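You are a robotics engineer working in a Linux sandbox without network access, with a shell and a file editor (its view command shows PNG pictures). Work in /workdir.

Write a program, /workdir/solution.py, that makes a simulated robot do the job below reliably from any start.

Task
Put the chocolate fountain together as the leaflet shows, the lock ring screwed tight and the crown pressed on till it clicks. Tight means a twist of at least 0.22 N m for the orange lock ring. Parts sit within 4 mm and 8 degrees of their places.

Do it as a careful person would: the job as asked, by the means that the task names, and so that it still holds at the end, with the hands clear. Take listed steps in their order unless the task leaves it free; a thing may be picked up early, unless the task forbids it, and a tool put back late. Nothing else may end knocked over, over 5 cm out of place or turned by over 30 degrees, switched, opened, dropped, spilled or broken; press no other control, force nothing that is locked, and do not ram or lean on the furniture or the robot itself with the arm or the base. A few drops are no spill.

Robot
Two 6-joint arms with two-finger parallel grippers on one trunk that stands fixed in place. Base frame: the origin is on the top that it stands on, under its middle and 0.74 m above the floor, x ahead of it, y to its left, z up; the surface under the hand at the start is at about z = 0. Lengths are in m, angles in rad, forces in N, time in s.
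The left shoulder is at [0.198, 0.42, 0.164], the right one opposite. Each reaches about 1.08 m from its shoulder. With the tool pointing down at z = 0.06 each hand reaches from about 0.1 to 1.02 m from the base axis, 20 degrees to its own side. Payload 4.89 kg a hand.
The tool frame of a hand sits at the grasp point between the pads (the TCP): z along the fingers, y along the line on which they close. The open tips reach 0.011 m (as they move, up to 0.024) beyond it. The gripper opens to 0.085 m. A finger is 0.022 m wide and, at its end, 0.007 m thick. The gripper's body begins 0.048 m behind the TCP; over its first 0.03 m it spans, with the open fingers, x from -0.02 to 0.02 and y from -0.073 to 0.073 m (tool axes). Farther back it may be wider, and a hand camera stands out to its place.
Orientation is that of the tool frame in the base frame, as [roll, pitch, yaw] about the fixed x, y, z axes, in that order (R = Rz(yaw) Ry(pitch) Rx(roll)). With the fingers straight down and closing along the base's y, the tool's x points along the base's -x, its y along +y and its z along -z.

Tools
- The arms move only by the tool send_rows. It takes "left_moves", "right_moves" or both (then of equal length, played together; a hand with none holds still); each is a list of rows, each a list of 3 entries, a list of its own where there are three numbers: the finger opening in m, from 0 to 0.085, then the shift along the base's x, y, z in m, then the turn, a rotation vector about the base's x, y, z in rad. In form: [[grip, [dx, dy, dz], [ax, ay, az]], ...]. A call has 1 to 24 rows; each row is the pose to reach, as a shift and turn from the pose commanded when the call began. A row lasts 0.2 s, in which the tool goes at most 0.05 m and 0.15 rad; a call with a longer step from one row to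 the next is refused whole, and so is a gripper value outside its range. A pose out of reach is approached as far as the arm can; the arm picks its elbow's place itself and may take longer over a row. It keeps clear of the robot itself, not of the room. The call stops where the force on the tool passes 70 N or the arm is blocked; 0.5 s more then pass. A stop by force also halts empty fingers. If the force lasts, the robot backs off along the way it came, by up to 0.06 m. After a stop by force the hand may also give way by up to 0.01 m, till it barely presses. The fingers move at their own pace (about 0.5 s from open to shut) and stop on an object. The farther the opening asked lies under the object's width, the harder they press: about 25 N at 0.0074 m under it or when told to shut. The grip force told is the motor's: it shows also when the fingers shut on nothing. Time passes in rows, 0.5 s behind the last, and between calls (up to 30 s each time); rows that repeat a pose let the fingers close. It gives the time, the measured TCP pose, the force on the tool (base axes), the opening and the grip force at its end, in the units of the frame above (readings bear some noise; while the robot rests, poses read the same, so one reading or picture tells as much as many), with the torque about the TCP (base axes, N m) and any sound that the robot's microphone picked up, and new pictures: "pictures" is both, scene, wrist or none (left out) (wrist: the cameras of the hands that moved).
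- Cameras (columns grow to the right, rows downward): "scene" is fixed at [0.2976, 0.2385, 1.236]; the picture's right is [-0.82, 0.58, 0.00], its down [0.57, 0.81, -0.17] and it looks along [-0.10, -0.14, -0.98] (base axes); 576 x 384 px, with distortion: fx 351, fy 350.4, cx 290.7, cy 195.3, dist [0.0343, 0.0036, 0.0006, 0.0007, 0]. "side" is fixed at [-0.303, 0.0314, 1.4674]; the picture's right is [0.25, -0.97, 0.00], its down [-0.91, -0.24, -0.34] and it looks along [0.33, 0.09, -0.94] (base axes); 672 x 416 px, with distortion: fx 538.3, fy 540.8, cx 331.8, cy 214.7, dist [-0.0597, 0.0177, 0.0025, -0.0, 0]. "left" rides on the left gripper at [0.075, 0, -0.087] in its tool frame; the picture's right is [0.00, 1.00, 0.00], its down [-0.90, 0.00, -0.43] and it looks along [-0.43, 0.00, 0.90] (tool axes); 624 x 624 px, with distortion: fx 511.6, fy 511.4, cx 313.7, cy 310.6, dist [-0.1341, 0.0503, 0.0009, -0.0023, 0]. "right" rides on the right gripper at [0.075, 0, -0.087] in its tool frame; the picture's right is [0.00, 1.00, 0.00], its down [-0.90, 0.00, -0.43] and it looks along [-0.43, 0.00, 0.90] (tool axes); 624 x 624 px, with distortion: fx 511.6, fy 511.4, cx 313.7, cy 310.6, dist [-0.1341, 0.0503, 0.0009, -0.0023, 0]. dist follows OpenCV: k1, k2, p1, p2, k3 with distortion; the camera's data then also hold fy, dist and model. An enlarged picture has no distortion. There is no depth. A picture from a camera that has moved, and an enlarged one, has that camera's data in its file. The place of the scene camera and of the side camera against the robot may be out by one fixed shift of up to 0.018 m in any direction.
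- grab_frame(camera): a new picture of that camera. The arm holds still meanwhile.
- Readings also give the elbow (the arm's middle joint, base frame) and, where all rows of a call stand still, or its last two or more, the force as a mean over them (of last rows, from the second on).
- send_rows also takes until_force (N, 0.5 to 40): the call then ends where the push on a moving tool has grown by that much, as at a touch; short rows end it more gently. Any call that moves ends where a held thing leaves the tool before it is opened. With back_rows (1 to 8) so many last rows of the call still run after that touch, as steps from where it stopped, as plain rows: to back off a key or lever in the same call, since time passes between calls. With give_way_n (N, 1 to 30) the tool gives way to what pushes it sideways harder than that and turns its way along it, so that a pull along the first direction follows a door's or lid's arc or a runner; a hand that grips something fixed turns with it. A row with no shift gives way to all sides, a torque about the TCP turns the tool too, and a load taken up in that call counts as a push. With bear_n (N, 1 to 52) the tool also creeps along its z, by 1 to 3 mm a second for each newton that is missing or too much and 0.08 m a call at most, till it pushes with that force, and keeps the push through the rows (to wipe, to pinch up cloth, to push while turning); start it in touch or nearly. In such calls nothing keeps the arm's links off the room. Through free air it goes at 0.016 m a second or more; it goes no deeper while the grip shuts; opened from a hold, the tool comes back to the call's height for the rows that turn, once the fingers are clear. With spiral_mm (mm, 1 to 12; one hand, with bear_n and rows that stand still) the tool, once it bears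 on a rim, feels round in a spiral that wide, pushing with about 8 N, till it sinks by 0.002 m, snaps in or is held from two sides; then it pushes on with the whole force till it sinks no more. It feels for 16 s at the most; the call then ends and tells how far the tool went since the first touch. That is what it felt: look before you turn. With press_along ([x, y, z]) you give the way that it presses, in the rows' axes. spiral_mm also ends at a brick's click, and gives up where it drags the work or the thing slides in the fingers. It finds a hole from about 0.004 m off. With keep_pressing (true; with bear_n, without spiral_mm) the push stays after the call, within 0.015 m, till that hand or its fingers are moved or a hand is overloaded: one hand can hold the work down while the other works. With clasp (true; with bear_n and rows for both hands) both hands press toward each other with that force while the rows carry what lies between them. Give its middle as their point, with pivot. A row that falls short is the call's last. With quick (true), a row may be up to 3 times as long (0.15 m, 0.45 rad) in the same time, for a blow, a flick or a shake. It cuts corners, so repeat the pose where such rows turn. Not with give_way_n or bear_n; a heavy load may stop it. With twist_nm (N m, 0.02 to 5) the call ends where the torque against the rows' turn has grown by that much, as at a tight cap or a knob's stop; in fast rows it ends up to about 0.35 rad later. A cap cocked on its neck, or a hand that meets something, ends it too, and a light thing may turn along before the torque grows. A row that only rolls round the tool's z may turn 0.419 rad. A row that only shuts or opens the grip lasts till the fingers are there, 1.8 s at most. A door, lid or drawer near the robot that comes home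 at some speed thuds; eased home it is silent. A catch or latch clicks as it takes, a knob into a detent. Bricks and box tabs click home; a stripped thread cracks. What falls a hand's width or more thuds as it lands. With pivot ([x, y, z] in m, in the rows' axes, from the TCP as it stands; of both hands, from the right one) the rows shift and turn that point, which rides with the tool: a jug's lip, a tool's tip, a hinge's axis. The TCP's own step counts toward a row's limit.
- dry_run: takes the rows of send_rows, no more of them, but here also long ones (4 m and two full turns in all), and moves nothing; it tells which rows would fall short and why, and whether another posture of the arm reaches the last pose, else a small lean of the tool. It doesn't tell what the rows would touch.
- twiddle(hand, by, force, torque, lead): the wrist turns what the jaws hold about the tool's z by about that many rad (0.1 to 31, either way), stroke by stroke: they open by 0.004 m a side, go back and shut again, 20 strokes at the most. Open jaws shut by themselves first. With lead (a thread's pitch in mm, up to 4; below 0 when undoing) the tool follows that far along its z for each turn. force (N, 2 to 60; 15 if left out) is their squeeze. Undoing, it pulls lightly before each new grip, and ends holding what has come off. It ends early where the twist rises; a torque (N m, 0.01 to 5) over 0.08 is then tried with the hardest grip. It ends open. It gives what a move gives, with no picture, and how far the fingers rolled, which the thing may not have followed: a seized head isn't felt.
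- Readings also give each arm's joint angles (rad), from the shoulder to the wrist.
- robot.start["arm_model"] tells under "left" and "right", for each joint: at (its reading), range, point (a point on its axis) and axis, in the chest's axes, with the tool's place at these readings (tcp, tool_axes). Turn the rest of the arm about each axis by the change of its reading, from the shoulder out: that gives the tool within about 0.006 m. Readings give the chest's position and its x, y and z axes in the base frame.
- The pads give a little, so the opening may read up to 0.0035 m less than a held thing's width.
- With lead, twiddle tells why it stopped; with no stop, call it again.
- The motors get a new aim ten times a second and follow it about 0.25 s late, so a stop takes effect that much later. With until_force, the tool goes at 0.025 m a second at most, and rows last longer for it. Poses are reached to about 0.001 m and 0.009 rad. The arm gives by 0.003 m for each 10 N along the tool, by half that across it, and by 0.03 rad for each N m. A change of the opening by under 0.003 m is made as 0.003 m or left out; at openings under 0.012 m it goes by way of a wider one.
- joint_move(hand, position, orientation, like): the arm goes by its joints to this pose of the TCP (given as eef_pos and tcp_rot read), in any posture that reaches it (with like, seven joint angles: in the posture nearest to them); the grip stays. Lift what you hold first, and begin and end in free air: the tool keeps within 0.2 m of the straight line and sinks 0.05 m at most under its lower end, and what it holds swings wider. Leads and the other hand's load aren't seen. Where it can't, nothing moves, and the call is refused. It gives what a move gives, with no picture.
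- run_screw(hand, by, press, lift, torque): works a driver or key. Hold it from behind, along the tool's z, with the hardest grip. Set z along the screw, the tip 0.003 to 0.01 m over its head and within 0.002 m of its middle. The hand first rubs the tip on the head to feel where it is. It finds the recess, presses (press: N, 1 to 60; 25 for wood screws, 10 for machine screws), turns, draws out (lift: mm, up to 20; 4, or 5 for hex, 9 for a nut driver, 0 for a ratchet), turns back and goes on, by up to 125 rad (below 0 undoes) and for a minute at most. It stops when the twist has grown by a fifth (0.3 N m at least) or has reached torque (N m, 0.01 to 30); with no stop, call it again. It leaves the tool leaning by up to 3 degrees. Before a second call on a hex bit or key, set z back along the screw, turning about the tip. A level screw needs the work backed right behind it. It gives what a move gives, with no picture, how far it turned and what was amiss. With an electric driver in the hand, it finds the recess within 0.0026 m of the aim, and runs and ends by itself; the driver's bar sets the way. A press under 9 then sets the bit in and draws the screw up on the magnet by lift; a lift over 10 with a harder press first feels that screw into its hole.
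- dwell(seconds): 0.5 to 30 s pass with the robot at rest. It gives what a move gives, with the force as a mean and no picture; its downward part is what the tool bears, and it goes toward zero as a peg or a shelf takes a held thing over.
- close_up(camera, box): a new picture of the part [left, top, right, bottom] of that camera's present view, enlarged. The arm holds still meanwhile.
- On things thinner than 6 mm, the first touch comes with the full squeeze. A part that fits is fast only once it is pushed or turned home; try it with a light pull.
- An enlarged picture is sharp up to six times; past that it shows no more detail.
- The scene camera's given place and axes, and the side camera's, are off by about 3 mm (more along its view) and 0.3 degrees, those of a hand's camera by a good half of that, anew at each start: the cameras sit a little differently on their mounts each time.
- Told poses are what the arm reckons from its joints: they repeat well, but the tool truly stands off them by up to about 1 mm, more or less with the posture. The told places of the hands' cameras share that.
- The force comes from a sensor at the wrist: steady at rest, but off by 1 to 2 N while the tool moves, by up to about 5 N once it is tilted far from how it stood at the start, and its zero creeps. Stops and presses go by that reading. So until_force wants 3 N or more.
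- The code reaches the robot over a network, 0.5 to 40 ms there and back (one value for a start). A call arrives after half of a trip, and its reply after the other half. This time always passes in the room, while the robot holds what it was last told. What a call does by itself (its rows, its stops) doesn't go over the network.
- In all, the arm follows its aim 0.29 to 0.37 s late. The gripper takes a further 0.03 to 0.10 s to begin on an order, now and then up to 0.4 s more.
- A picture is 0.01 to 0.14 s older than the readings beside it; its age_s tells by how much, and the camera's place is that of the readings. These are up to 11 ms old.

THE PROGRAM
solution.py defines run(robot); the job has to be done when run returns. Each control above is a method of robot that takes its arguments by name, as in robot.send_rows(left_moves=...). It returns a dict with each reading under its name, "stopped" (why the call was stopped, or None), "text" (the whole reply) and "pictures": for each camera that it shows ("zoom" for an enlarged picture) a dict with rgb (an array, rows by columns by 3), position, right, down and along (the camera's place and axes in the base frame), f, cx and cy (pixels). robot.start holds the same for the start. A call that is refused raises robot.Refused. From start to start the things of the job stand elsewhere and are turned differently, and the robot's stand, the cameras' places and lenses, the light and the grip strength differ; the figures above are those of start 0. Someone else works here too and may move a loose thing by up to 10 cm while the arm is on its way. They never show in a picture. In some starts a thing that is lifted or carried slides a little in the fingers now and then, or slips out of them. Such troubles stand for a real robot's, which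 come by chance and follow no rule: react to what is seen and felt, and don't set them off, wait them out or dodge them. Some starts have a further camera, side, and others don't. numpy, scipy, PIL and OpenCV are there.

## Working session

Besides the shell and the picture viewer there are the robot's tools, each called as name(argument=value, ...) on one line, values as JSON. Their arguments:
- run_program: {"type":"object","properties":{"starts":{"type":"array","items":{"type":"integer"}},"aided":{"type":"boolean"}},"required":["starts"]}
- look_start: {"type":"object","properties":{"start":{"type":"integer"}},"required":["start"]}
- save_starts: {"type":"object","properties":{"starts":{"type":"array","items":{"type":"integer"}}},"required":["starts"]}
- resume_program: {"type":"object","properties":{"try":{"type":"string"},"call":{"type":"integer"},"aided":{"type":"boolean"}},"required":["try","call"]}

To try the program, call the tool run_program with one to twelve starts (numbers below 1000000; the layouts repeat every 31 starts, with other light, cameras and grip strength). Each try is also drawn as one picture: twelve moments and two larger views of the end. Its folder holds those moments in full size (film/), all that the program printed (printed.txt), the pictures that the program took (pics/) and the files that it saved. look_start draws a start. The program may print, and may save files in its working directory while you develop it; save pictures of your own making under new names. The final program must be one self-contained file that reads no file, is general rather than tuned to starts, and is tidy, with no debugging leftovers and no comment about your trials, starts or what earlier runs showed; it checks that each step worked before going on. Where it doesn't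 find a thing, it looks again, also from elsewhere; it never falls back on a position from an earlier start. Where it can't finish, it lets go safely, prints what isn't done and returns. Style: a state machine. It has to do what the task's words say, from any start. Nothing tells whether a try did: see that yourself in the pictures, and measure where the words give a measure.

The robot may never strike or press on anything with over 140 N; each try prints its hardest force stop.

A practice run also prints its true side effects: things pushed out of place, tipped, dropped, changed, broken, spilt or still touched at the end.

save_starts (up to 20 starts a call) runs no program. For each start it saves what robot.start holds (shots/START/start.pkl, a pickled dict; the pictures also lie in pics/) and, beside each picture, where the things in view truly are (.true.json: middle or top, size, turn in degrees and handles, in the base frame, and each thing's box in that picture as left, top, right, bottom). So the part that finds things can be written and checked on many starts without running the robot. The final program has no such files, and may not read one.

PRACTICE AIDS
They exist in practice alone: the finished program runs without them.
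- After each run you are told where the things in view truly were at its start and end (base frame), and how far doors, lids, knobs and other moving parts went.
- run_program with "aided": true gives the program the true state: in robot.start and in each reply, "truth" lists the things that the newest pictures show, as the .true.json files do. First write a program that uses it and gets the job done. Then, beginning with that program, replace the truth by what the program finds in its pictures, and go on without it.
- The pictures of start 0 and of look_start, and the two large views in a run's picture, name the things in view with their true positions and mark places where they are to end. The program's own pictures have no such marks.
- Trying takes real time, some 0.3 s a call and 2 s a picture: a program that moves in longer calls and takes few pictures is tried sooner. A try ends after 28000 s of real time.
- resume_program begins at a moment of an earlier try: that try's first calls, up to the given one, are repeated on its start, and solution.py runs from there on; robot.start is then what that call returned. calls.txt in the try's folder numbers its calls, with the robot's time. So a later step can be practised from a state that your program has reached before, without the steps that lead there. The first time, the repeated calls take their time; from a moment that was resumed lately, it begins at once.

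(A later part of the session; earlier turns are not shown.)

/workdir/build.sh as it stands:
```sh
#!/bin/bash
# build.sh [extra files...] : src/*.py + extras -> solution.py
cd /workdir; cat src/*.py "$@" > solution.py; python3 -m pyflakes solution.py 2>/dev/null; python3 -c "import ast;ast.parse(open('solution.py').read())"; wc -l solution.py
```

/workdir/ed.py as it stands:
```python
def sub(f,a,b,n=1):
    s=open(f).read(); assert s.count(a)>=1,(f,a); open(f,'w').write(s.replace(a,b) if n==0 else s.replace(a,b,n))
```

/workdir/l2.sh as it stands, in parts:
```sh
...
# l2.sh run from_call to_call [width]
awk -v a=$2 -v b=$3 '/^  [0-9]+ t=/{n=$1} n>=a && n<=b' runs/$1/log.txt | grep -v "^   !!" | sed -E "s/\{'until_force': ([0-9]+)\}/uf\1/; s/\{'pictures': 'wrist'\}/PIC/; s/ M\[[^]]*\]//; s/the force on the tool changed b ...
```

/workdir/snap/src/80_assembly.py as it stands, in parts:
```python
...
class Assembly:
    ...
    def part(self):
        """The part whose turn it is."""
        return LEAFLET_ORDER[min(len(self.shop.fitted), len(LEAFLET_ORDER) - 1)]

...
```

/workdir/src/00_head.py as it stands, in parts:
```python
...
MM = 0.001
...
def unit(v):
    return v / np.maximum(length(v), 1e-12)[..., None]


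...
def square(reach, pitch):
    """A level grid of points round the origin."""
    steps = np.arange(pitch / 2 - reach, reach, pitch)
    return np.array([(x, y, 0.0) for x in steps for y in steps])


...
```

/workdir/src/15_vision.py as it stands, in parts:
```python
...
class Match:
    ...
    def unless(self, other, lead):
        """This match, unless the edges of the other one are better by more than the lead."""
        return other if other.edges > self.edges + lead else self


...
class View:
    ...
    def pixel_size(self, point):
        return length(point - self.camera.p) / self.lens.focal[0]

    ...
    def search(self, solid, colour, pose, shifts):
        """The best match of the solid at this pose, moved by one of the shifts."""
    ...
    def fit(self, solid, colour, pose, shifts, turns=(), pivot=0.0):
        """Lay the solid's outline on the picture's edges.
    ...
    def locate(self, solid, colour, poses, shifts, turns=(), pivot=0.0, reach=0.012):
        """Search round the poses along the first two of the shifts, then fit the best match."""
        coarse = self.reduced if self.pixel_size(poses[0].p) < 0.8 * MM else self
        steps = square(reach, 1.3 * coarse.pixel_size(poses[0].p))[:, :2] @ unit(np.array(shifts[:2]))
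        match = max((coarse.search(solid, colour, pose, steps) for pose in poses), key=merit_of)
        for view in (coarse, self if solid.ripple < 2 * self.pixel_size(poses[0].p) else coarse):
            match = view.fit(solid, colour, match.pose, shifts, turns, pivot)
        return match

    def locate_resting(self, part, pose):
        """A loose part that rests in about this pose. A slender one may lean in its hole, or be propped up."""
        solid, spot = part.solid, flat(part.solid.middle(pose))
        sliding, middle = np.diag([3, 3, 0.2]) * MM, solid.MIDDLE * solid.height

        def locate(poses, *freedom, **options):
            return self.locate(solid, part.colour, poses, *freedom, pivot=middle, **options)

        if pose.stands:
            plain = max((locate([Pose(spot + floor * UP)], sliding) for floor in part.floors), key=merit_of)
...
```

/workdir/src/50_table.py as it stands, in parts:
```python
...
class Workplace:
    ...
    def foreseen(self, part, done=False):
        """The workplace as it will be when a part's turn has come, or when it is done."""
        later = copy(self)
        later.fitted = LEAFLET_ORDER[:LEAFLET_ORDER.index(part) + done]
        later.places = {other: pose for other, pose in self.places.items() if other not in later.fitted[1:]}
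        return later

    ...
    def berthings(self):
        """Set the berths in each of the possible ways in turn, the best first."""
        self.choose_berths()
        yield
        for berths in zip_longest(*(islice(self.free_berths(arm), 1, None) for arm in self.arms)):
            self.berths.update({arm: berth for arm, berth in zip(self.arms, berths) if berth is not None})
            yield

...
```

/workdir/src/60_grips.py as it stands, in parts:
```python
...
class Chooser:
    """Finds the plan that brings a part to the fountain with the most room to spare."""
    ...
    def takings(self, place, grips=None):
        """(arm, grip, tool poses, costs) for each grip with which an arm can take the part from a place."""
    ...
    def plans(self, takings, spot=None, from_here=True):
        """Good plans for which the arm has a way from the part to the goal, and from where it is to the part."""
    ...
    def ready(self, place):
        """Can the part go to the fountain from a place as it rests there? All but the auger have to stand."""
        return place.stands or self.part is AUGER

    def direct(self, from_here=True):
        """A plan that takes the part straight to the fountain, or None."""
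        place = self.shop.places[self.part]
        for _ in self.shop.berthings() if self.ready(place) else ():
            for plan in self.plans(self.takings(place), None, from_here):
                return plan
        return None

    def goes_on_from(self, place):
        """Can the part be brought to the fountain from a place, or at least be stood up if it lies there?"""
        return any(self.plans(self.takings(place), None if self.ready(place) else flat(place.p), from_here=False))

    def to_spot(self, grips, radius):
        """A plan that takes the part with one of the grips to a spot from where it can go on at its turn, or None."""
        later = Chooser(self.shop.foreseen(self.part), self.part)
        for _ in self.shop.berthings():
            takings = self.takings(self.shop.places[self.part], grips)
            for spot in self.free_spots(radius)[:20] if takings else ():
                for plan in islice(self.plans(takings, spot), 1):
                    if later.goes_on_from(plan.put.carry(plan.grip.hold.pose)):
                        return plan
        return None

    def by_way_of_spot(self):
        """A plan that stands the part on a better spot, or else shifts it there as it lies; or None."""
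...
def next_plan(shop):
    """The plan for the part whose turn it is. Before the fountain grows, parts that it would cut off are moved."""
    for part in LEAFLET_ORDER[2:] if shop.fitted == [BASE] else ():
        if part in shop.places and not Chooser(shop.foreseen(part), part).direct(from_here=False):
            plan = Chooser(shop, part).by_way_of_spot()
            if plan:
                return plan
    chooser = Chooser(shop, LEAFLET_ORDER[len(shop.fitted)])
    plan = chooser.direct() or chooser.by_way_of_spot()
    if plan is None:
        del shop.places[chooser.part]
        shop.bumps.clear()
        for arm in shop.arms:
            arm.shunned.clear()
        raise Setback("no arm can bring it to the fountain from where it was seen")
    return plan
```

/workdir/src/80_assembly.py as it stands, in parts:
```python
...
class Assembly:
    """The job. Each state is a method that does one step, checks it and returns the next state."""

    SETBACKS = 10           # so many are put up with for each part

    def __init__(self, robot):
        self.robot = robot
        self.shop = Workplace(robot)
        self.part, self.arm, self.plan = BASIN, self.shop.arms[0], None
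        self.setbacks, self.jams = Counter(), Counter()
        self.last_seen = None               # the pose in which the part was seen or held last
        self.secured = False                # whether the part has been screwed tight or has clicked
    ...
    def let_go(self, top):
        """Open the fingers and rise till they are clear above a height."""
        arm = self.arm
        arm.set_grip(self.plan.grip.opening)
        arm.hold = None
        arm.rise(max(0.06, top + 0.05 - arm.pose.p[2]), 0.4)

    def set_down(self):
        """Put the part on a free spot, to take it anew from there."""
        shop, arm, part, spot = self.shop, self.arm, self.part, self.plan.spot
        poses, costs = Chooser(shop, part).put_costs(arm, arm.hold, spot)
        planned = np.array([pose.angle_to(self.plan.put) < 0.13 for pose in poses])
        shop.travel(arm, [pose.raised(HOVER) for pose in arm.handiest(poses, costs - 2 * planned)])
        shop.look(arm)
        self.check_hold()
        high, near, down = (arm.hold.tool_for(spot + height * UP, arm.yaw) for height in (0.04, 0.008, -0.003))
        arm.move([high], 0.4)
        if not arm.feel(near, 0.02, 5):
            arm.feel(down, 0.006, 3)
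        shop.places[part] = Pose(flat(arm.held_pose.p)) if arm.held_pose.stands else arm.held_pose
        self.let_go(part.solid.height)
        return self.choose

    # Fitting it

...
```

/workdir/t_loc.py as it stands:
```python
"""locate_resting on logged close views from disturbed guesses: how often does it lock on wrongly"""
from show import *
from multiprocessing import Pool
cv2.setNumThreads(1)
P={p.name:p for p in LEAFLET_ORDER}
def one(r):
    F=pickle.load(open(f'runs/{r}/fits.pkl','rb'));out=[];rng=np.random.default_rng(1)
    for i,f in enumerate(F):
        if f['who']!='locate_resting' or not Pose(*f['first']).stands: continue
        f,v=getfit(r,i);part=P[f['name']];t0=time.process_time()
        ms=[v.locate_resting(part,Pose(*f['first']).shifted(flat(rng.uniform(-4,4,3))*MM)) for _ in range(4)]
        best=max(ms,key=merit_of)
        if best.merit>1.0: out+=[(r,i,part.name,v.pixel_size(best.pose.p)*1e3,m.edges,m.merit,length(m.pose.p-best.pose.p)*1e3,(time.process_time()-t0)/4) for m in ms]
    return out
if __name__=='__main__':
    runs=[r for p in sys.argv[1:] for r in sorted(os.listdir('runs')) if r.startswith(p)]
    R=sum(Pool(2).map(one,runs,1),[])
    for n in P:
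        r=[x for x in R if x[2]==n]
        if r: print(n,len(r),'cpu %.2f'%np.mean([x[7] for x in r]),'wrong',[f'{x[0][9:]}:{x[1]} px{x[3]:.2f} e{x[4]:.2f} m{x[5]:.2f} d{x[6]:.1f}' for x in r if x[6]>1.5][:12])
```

```bash
cd /workdir && python3 - <<'EOF'
from ed import sub
sub('src/15_vision.py','''        """Search round the poses along the first two of the shifts, then fit the best match."""
        coarse = self.reduced if self.pixel_size(poses[0].p) < 0.8 * MM else self
        steps = square(reach, 1.3 * coarse.pixel_size(poses[0].p))[:, :2] @ unit(np.array(shifts[:2]))
        match = max((coarse.search(solid, colour, pose, steps) for pose in poses), key=merit_of)
        for view in (coarse, self if solid.ripple < 2 * self.pixel_size(poses[0].p) else coarse):
            match = view.fit(solid, colour, match.pose, shifts, turns, pivot)
        return match
''','''        """Search round the poses along the first two of the shifts, then fit the best match.

        A coarse search can take one circle of the outline for the next, so a poor match is searched anew finely.
        """
        def best_in(view, poses, reach):
            steps = square(reach, 1.3 * view.pixel_size(poses[0].p))[:, :2] @ unit(np.array(shifts[:2]))
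            found = max((view.search(solid, colour, pose, steps) for pose in poses), key=merit_of)
            return view.fit(solid, colour, found.pose, shifts, turns, pivot)

        pixel = self.pixel_size(poses[0].p)
        coarse = self.reduced if pixel < 0.8 * MM else self
        fine = self if solid.ripple < 2 * pixel else coarse
        match = fine.fit(solid, colour, best_in(coarse, poses, reach).pose, shifts, turns, pivot)
        if match.edges < 0.65 and fine is not coarse and reach > 0.005:
            match = match.unless(best_in(fine, [match.pose], 0.007), 0.1)
        return match
''')
EOF
OMP_NUM_THREADS=1 timeout 570 python3 t_loc.py 027 022_start15 022_start17 | grep -v auger; grep -B3 -A22 "== align basin" runs/027_start322/log.txt | sed -E "s/ M\[[^]]*\]//; s/\{'pictures': 'wrist'\}/PIC/; s/\{'until_force': ([0-9]+)\}/uf\1/; s/ call=[0-9]+ cpu=[0-9]+//; s/ +/ /g; s/the force on the tool changed.*/TOUCH/" | cut -c1-200 | head -42
```

```text
base 16 cpu 0.05 wrong []
basin 136 cpu 0.07 wrong []
lock ring 140 cpu 0.02 wrong []
column 108 cpu 0.12 wrong []
large tier 132 cpu 0.04 wrong []
medium tier 144 cpu 0.04 wrong []
small tier 168 cpu 0.04 wrong []
crown 144 cpu 0.02 wrong []
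 33 t=117.5 l5 [0,[-0.6,-0.6,49.7]] -> [413.5,376.3,115.9] [-3.14,-0.16,-1.836] F[-0.1,-0.4,-1.4] w0.048 g39.8 
== carry basin t=117.5 
 34 t=121.4 l15 [0,[-138.3,-339.7,57.5]] -> [274.9,37.4,173.7] [3.14,-0.157,-2.878] F[-0.2,0.4,-1.8] w0.048 g40.1 
== align basin t=121.4 
 35 t=122.2 l1 [0,[0.0,0.0,0.0]] PIC -> [275.2,37.1,173.1] [3.14,-0.157,-2.878] F[0.2,0.0,-1.8] w0.048 g39.4 
 fit#8 measure_hold basin e=0.95 c=0.60 d=0.08 p=[272.3 36.4 141.8] moved=[-0.2 -0. 0. ] lean=0.1 
 fit#9 match_fountain fountain e=0.78 c=0.57 d=0.32 p=[301.5 43.2 -0. ] moved=[ 0.1 -0.5 -0. ] lean=0.0 
== insert basin t=122.2 
 36 t=125.1 l8 [0,[29.2,6.8,-41.8]] -> [305.1,43.5,131.7] [3.14,-0.157,-2.878] F[-0.5,0.0,-1.8] w0.048 g40.2 
 37 t=126.8 l13 [0,[-0.7,0.4,-40.4]] uf5 -> [304.8,43.7,120.5] [3.14,-0.157,-2.878] F[-0.4,-0.3,-2.3] w0.048 g39.3 stopped in row 6 (left hand): TOUCH
PRINT basin: it stuck 34 mm above its seat
== recover basin t=126.8 
 38 t=128.2 l4 [0,[0.0,0.0,22.8]] -> [304.4,44.0,143.5] [3.14,-0.157,-2.878] F[-0.5,0.0,-2.4] w0.048 g39.2 
== carry basin t=128.2 
 39 t=130.0 l4 [0,[-29.0,-7.8,29.8]] -> [275.8,35.9,173.0] [-3.136,-0.159,-2.878] F[0.0,0.2,-2.1] w0.048 g40.3 
== align basin t=130.0 
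 40 t=130.8 l1 [0,[0.0,0.0,0.0]] PIC -> [275.5,36.1,173.3] [-3.136,-0.157,-2.878] F[-0.1,-0.3,-2.2] w0.048 g39.8 
 fit#10 measure_hold basin e=0.95 c=0.60 d=0.08 p=[272.7 35.2 142. ] moved=[-0. -0. 0.] lean=0.3 
 fit#11 match_fountain fountain e=0.76 c=0.57 d=0.32 p=[301.6 43.5 -0. ] moved=[ 0. 0.3 -0. ] lean=0.0 
== insert basin t=130.8 
 41 t=133.7 l8 [0,[28.9,8.1,-42.0]] -> [304.5,44.1,131.5] [-3.142,-0.153,-2.876] F[0.1,0.0,-2.1] w0.0475 g38.3 
 42 t=136.9 l13 [0,[-0.1,0.1,-40.2]] uf5 -> [304.1,44.1,91.2] [3.14,-0.153,-2.876] F[-0.7,0.0,-2.2] w0.0475 g38.8 
 43 t=139.3 l8 [0,[0.3,0.1,-6.1]] uf4 -> [304.0,44.1,87.0] [-3.14,-0.166,-2.878] F[0.0,0.1,-1.6] w0.0475 g38.0 stopped in row 8 (left hand): TOUCH
 44 t=140.5 l2 [72,[0.0,0.0,0.0]] -> [304.0,44.1,87.0] [-3.14,-0.166,-2.878] F[0.2,0.1,0.2] w0.0719 g0.0 
 45 t=142.3 l6 [72,[0.0,0.0,60.0]] -> [304.1,44.2,146.6] [-3.138,-0.166,-2.878] F[0.0,0.1,-0.7] w0.0719 g0.1 
== inspect basin t=142.3 
 46 t=145.5 l12 [72,[-72.7,17.8,75.3]] -> [232.3,62.1,222.0] [3.135,0.58,2.874] F[-1.4,-0.1,-0.7] w0.0719 g0.0 
 47 t=146.3 l1 [72,[0.0,0.0,0.0]] PIC -> [232.3,62.1,221.8] [3.135,0.58,2.874] F[-1.4,0.0,-0.6] w0.0719 g0.1 
 fit#12 match_fountain fountain e=0.82 c=0.77 d=0.19 p=[301.6 42.8 -0.2] moved=[ 0. -0.7 -0.2] lean=0.0 
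 fit#13 measure_fitted basin e=0.82 c=0.84 d=0.25 p=[301.5 42.7 54.8] moved=[-0.1 -0.7 -0.2] lean=0.1 
PRINT basin: fitted, -0.2 mm and 0.1 degrees off its seat
== choose basin t=146.3 
== approach lock ring t=146.3 left tilt -28 gap 0.012 at [0.209 0.504 0.025] spot None
 48 t=152.2 l18 [78,[-22.9,442.0,-111.3]] -> [208.5,504.1,110.6] [-3.141,-0.489,-3.138] F[-0.2,-0.2,-0.7] w0.0781 g0.2 
 49 t=153.0 l1 [78,[0.0,0.0,0.0]] PIC -> [208.6,504.2,110.8] [3.14,-0.485,-3.136] F[0.0,-0.5,-1.2] w0.0781 g0.1 
 fit#14 locate_resting lock ring e=0.93 c=1.00 d=0.23 p=[202. 503.6 0. ] moved=[-2.9 -0.5 0. ] lean=0.0 
== reach lock ring t=153.0 
 50 t=154.8 l5 [78,[-2.2,-0.6,-53.3]] -> [206.7,503.6,57.7] [3.142,-0.487,3.138] F[-0.1,-0.2,-0.8] w0.0781 g0.0 
```

```bash
cd /workdir && grep -B3 -A22 "== align lock" runs/027_start320/log.txt | sed -E "s/ M\[[^]]*\]//; s/\{'pictures': 'wrist'\}/PIC/; s/\{'until_force': ([0-9]+)\}/uf\1/; s/ call=[0-9]+ cpu=[0-9]+//; s/ +/ /g; s/the force on the tool changed.*/TOUCH/" | cut -c1-200 | head -32
```

```text
 66 t=199.9 l5 [0,[0.3,-0.4,50.3]] -> [401.0,146.5,109.3] [-3.14,-0.159,1.564] F[-0.2,-0.3,0.1] w0.0537 g24.6 
== carry lock ring t=199.9 
 67 t=202.9 l10 [0,[-167.2,40.1,56.8]] -> [233.3,186.9,166.6] [-3.14,-0.159,1.572] F[0.0,-0.4,0.6] w0.0537 g24.7 
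== align lock ring t=202.9 
 68 t=203.7 l1 [0,[0.0,0.0,0.0]] PIC -> [233.5,186.9,166.6] [-3.14,-0.159,1.572] F[-0.2,-0.4,0.8] w0.0537 g24.8 
 fit#17 measure_hold lock ring e=0.54 c=0.92 d=0.21 p=[233.5 190.3 142.6] moved=[0.1 0.3 0.1] lean=0.1 
 fit#18 match_fountain fountain e=0.73 c=0.81 d=0.13 p=[233.9 229.6 0.5] moved=[ 0.1 -0.1 0.5] lean=0.0 
== insert lock ring t=203.7 
 69 t=206.6 l9 [0,[0.3,39.3,-42.6]] -> [233.7,226.4,123.8] [3.136,-0.157,1.573] F[0.1,-0.7,0.5] w0.0537 g24.3 
 70 t=208.3 l5 [0,[0.1,-0.2,-11.8]] uf5 -> [234.1,226.2,113.7] [-3.138,-0.161,1.572] F[-1.2,0.3,0.8] w0.0537 g24.7 stopped in row 5 (left hand): TOUCH
PRINT lock ring: it stuck 7 mm above its seat
== recover lock ring t=208.3 
 71 t=209.8 l4 [0,[0.0,0.0,22.3]] -> [234.0,226.2,136.3] [-3.138,-0.161,1.572] F[0.1,-0.7,0.4] w0.0537 g24.6 
== carry lock ring t=209.8 
 72 t=211.6 l4 [0,[-0.2,-40.0,29.7]] -> [233.7,185.8,166.1] [-3.138,-0.159,1.572] F[0.2,-0.4,0.7] w0.0537 g24.4 
== align lock ring t=211.6 
 73 t=212.4 l1 [0,[0.0,0.0,0.0]] PIC -> [233.6,185.7,166.0] [-3.138,-0.161,1.572] F[0.0,-0.3,0.7] w0.0537 g24.5 
 fit#19 measure_hold lock ring e=0.56 c=0.92 d=0.20 p=[233.6 189.1 142.1] moved=[0.1 0. 0.1] lean=0.2 
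 fit#20 match_fountain fountain e=0.75 c=0.81 d=0.13 p=[233.7 229.7 0.6] moved=[-0.2 0.1 0.6] lean=0.0 
== insert lock ring t=212.4 
 74 t=215.3 l9 [0,[-0.0,40.5,-42.1]] -> [233.7,226.6,123.8] [3.135,-0.164,1.574] F[0.1,-0.6,1.1] w0.0537 g24.7 
 75 t=216.9 l5 [0,[-0.1,-0.4,-11.9]] uf5 -> [233.5,225.8,112.2] [-3.138,-0.169,1.572] F[-0.6,2.0,1.4] w0.0537 g25.0 
 76 t=218.8 l8 [0,[0.1,0.4,-6.5]] uf4 -> [233.6,226.6,107.5] [-3.141,-0.158,1.573] F[-0.2,1.3,1.6] w0.0537 g25.0 stopped in row 7 (left hand): TOUCH
 77 t=220.0 l2 [78,[0.0,0.0,0.0]] -> [234.3,226.3,107.5] [-3.141,-0.158,1.573] F[0.0,-0.5,1.3] w0.0777 g0.2 
 78 t=221.9 l6 [78,[0.0,0.0,60.0]] -> [233.5,226.5,167.8] [-3.141,-0.157,1.573] F[-0.1,-0.4,0.4] w0.0777 g0.2 
== inspect lock ring t=221.9 
 79 t=225.8 l16 [78,[-46.3,15.4,97.8]] -> [187.9,242.1,265.5] [-3.141,0.328,2.878] F[-0.6,0.1,-0.1] w0.0777 g0.0 
 80 t=226.7 l1 [78,[0.0,0.0,0.0]] PIC -> [188.0,241.9,265.6] [-3.141,0.328,2.876] F[-0.7,0.2,-0.6] w0.0777 g0.0 
 fit#21 match_fountain fountain e=0.60 c=0.88 d=0.24 p=[233.5 229.5 0.3] moved=[-0.1 -0.2 0.3] lean=0.0 
 fit#22 measure_fitted lock ring e=0.78 c=0.68 d=0.65 p=[233.9 229.6 81.8] moved=[ 0.2 -0.2 4.8] lean=0.1 
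== tighten lock ring t=226.7 
 81 t=229.2 l7 [78,[45.5,-12.4,-99.9]] -> [232.7,229.3,165.7] [3.138,0.002,2.88] F[-0.1,-0.1,0.9] w0.0777 g0.0 
```

```bash
cd /workdir && python3 - <<'EOF'
from ed import sub
sub('src/60_grips.py','''    def direct(self, from_here=True):
        """A plan that takes the part straight to the fountain, or None."""
        place = self.shop.places[self.part]
        for _ in self.shop.berthings() if self.ready(place) else ():
            for plan in self.plans(self.takings(place), None, from_here):
                return plan
        return None
''','''    def direct(self):
        """A plan that takes the part straight to the fountain, or None."""
        place = self.shop.places[self.part]
        for _ in self.shop.berthings() if self.ready(place) else ():
            for plan in self.plans(self.takings(place)):
                return plan
        return None
''')
sub('src/60_grips.py','''    def to_spot(self, grips, radius):
''','''    def will_be_at_hand(self):
        """Will the part go straight to the fountain from where it is, once its turn has come?"""
        place, later = self.shop.places[self.part], Chooser(self.shop.foreseen(self.part), self.part)
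        return self.ready(place) and any(later.goes_on_from(place) for _ in self.shop.berthings())

    def to_spot(self, grips, radius):
''')
sub('src/60_grips.py','''        if part in shop.places and not Chooser(shop.foreseen(part), part).direct(from_here=False):
            plan = Chooser(shop, part).by_way_of_spot()
''','''        chooser = Chooser(shop, part)
        if part in shop.places and not chooser.will_be_at_hand():
            plan = chooser.by_way_of_spot()
''')
sub('src/80_assembly.py','''        self.let_go(part.solid.height)
        return self.choose
''','''        self.let_go(part.solid.height)
        self.setbacks[part] += 1
        return self.choose
''')
sub('src/80_assembly.py','''    SETBACKS = 10           # so many are put up with for each part''','''    SETBACKS = 12           # so many are put up with for each part; having to set it down counts as one''')
EOF
OMP_NUM_THREADS=1 timeout 575 python3 t_plan.py | sort -n | cut -c1-200
```

```text
 0 | bas l-18 | loc l-37 | aug l +9 | col l+20 | lar l-37 | med l -9 | sma r-18 | cro l -9 18s 
 1 | bas l -9 | loc l-18 | aug l +9 | col r +0 | lar r-37 | med r -9 | sma r-37 | cro l-28 18s 
 2 | bas l-18 | loc l -9 | aug l +9 | col l +9 | lar l-37 | med l -9 | sma r-18 | cro l -9 18s 
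 3 | bas l-18 | loc l -9 | aug l +9 | col l+30 | lar r-37 | med r -9 | sma r-28 | cro r -9 17s 
 4 | bas l -9 | loc l-18 | aug l +9 | col l +9 | lar r-37 | med r -9 | sma r-18 | cro l -9 20s 
 5 | bas l-18 | loc l -9 | aug l +9 | col l +9 | lar l-37 | med l -9 | sma r-28 | cro r -9 20s 
 6 | bas l -9 | loc l-28 | aug l +9 | col l +9 | lar l-37 | med l -9 | sma r-18 | cro r -9 19s 
 7 | bas l -9 | loc l-28 | aug l +9 | col l +9 | lar r-37 | med r -9 | sma r-37 | cro l -9 19s 
 8 | bas l -9 | loc l-42 | aug l +0 | col l +9 | lar l-37 | med l -9 | sma l -9 | cro l -9 20s 
 9 | bas l-18 | loc l -9 | aug l +9 | col l +9 | lar l-37 | med l -9 | sma r -9 | cro r -9 20s 
10 | loc l-28 via [0.4  0.15] | bas l-18 | loc l -9 | aug l +9 | col l+20 | lar l-37 | med l -9 | sma r -9 b-5 | cro r -9 b-5 27s 
11 | bas l -9 | loc l-37 | aug l +9 | col l +9 | lar r-37 | med r -9 | sma r-18 | cro l -9 20s 
12 | bas l -9 | loc l-28 | aug l +9 | col l +9 | lar l-37 | med l -9 | sma r -9 | cro l-18 20s 
13 | bas l-28 | loc l-28 | aug l +9 | col l +9 | lar l-37 | med l -9 | sma r-28 | cro r -9 20s 
14 | bas l -9 | loc l -9 | aug l +9 | col l +9 | lar l-37 | med l -9 | sma r -9 | cro l -9 21s 
15 | bas l -9 | loc l -9 | aug l +9 | col l +9 | lar l-37 | med r -9 | sma r -9 | cro r -9 21s 
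16 | bas r -9 | loc l -9 | aug l +9 | col l +9 | lar r-37 | med r-18 | sma r -9 | cro r-18 20s 
17 | bas l -9 | loc l-28 | aug l +9 | col l +9 | lar l-37 | med l -9 | sma l +0 | cro l -9 18s 
18 | col r+60 1.0/0.0 via [0.5 0. ] | bas r -9 | loc r -9 | aug r +9 | col r +9 | lar r-37 | med r -9 | sma r-18 | cro l-28 26s 
19 | bas l -9 | loc l-18 | aug l +9 | col l +9 | lar l-37 | med l -9 | sma r-28 | cro l-37 21s 
20 | bas l -9 | loc l -9 | aug l +9 | col l +9 | lar l-37 | med l -9 | sma r-18 | cro r -9 21s 
21 | bas l -9 | loc l -9 | aug l +9 | col l +9 | lar l-37 | med l -9 | sma r -9 | cro r -9 21s 
22 | bas l -9 | loc l -9 | aug l +9 | col l +9 | lar l-37 | med l -9 | sma r -9 | cro l -9 21s 
23 | bas l-18 | loc l-37 | aug l +9 | col l +9 | lar l-37 | med l -9 | sma r -9 | cro r -9 20s 
24 | bas l -9 | loc l -9 | aug l +9 | col l +0 | lar l-37 | med r -9 | sma r-28 | cro l-28 21s 
25 | bas l -9 | loc l-18 | aug l +9 | col l +9 | lar l-37 | med l -9 | sma r-28 | cro l -9 20s 
26 | bas l -9 | loc l-37 | aug l +9 | col l +9 | lar l-37 | med l -9 | sma r -9 | cro r -9 20s 
27 | bas l-18 | loc l-42 | aug l +9 | col l +9 | lar l-37 | med l -9 | sma r-18 | cro l -9 19s 
28 | bas l-18 | loc l -9 | aug l +9 | col l +9 | lar l-37 | med l -9 | sma r -9 | cro r -9 21s 
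29 | loc l-42 via [0.45 0.  ] | bas r-28 | loc r -9 | aug r+20 | col r+20 | lar r-37 | med r-28 | sma r+20 | cro r+20 37s 
30 | bas l -9 | loc l -9 | aug l +9 | col l +9 | lar l-37 | med l -9 | sma l -9 | cro l -9 20s 
```

```bash
cd /workdir && ./build.sh dev_log.py && cp -r src snap/src9
```

```text
2301 solution.py
```

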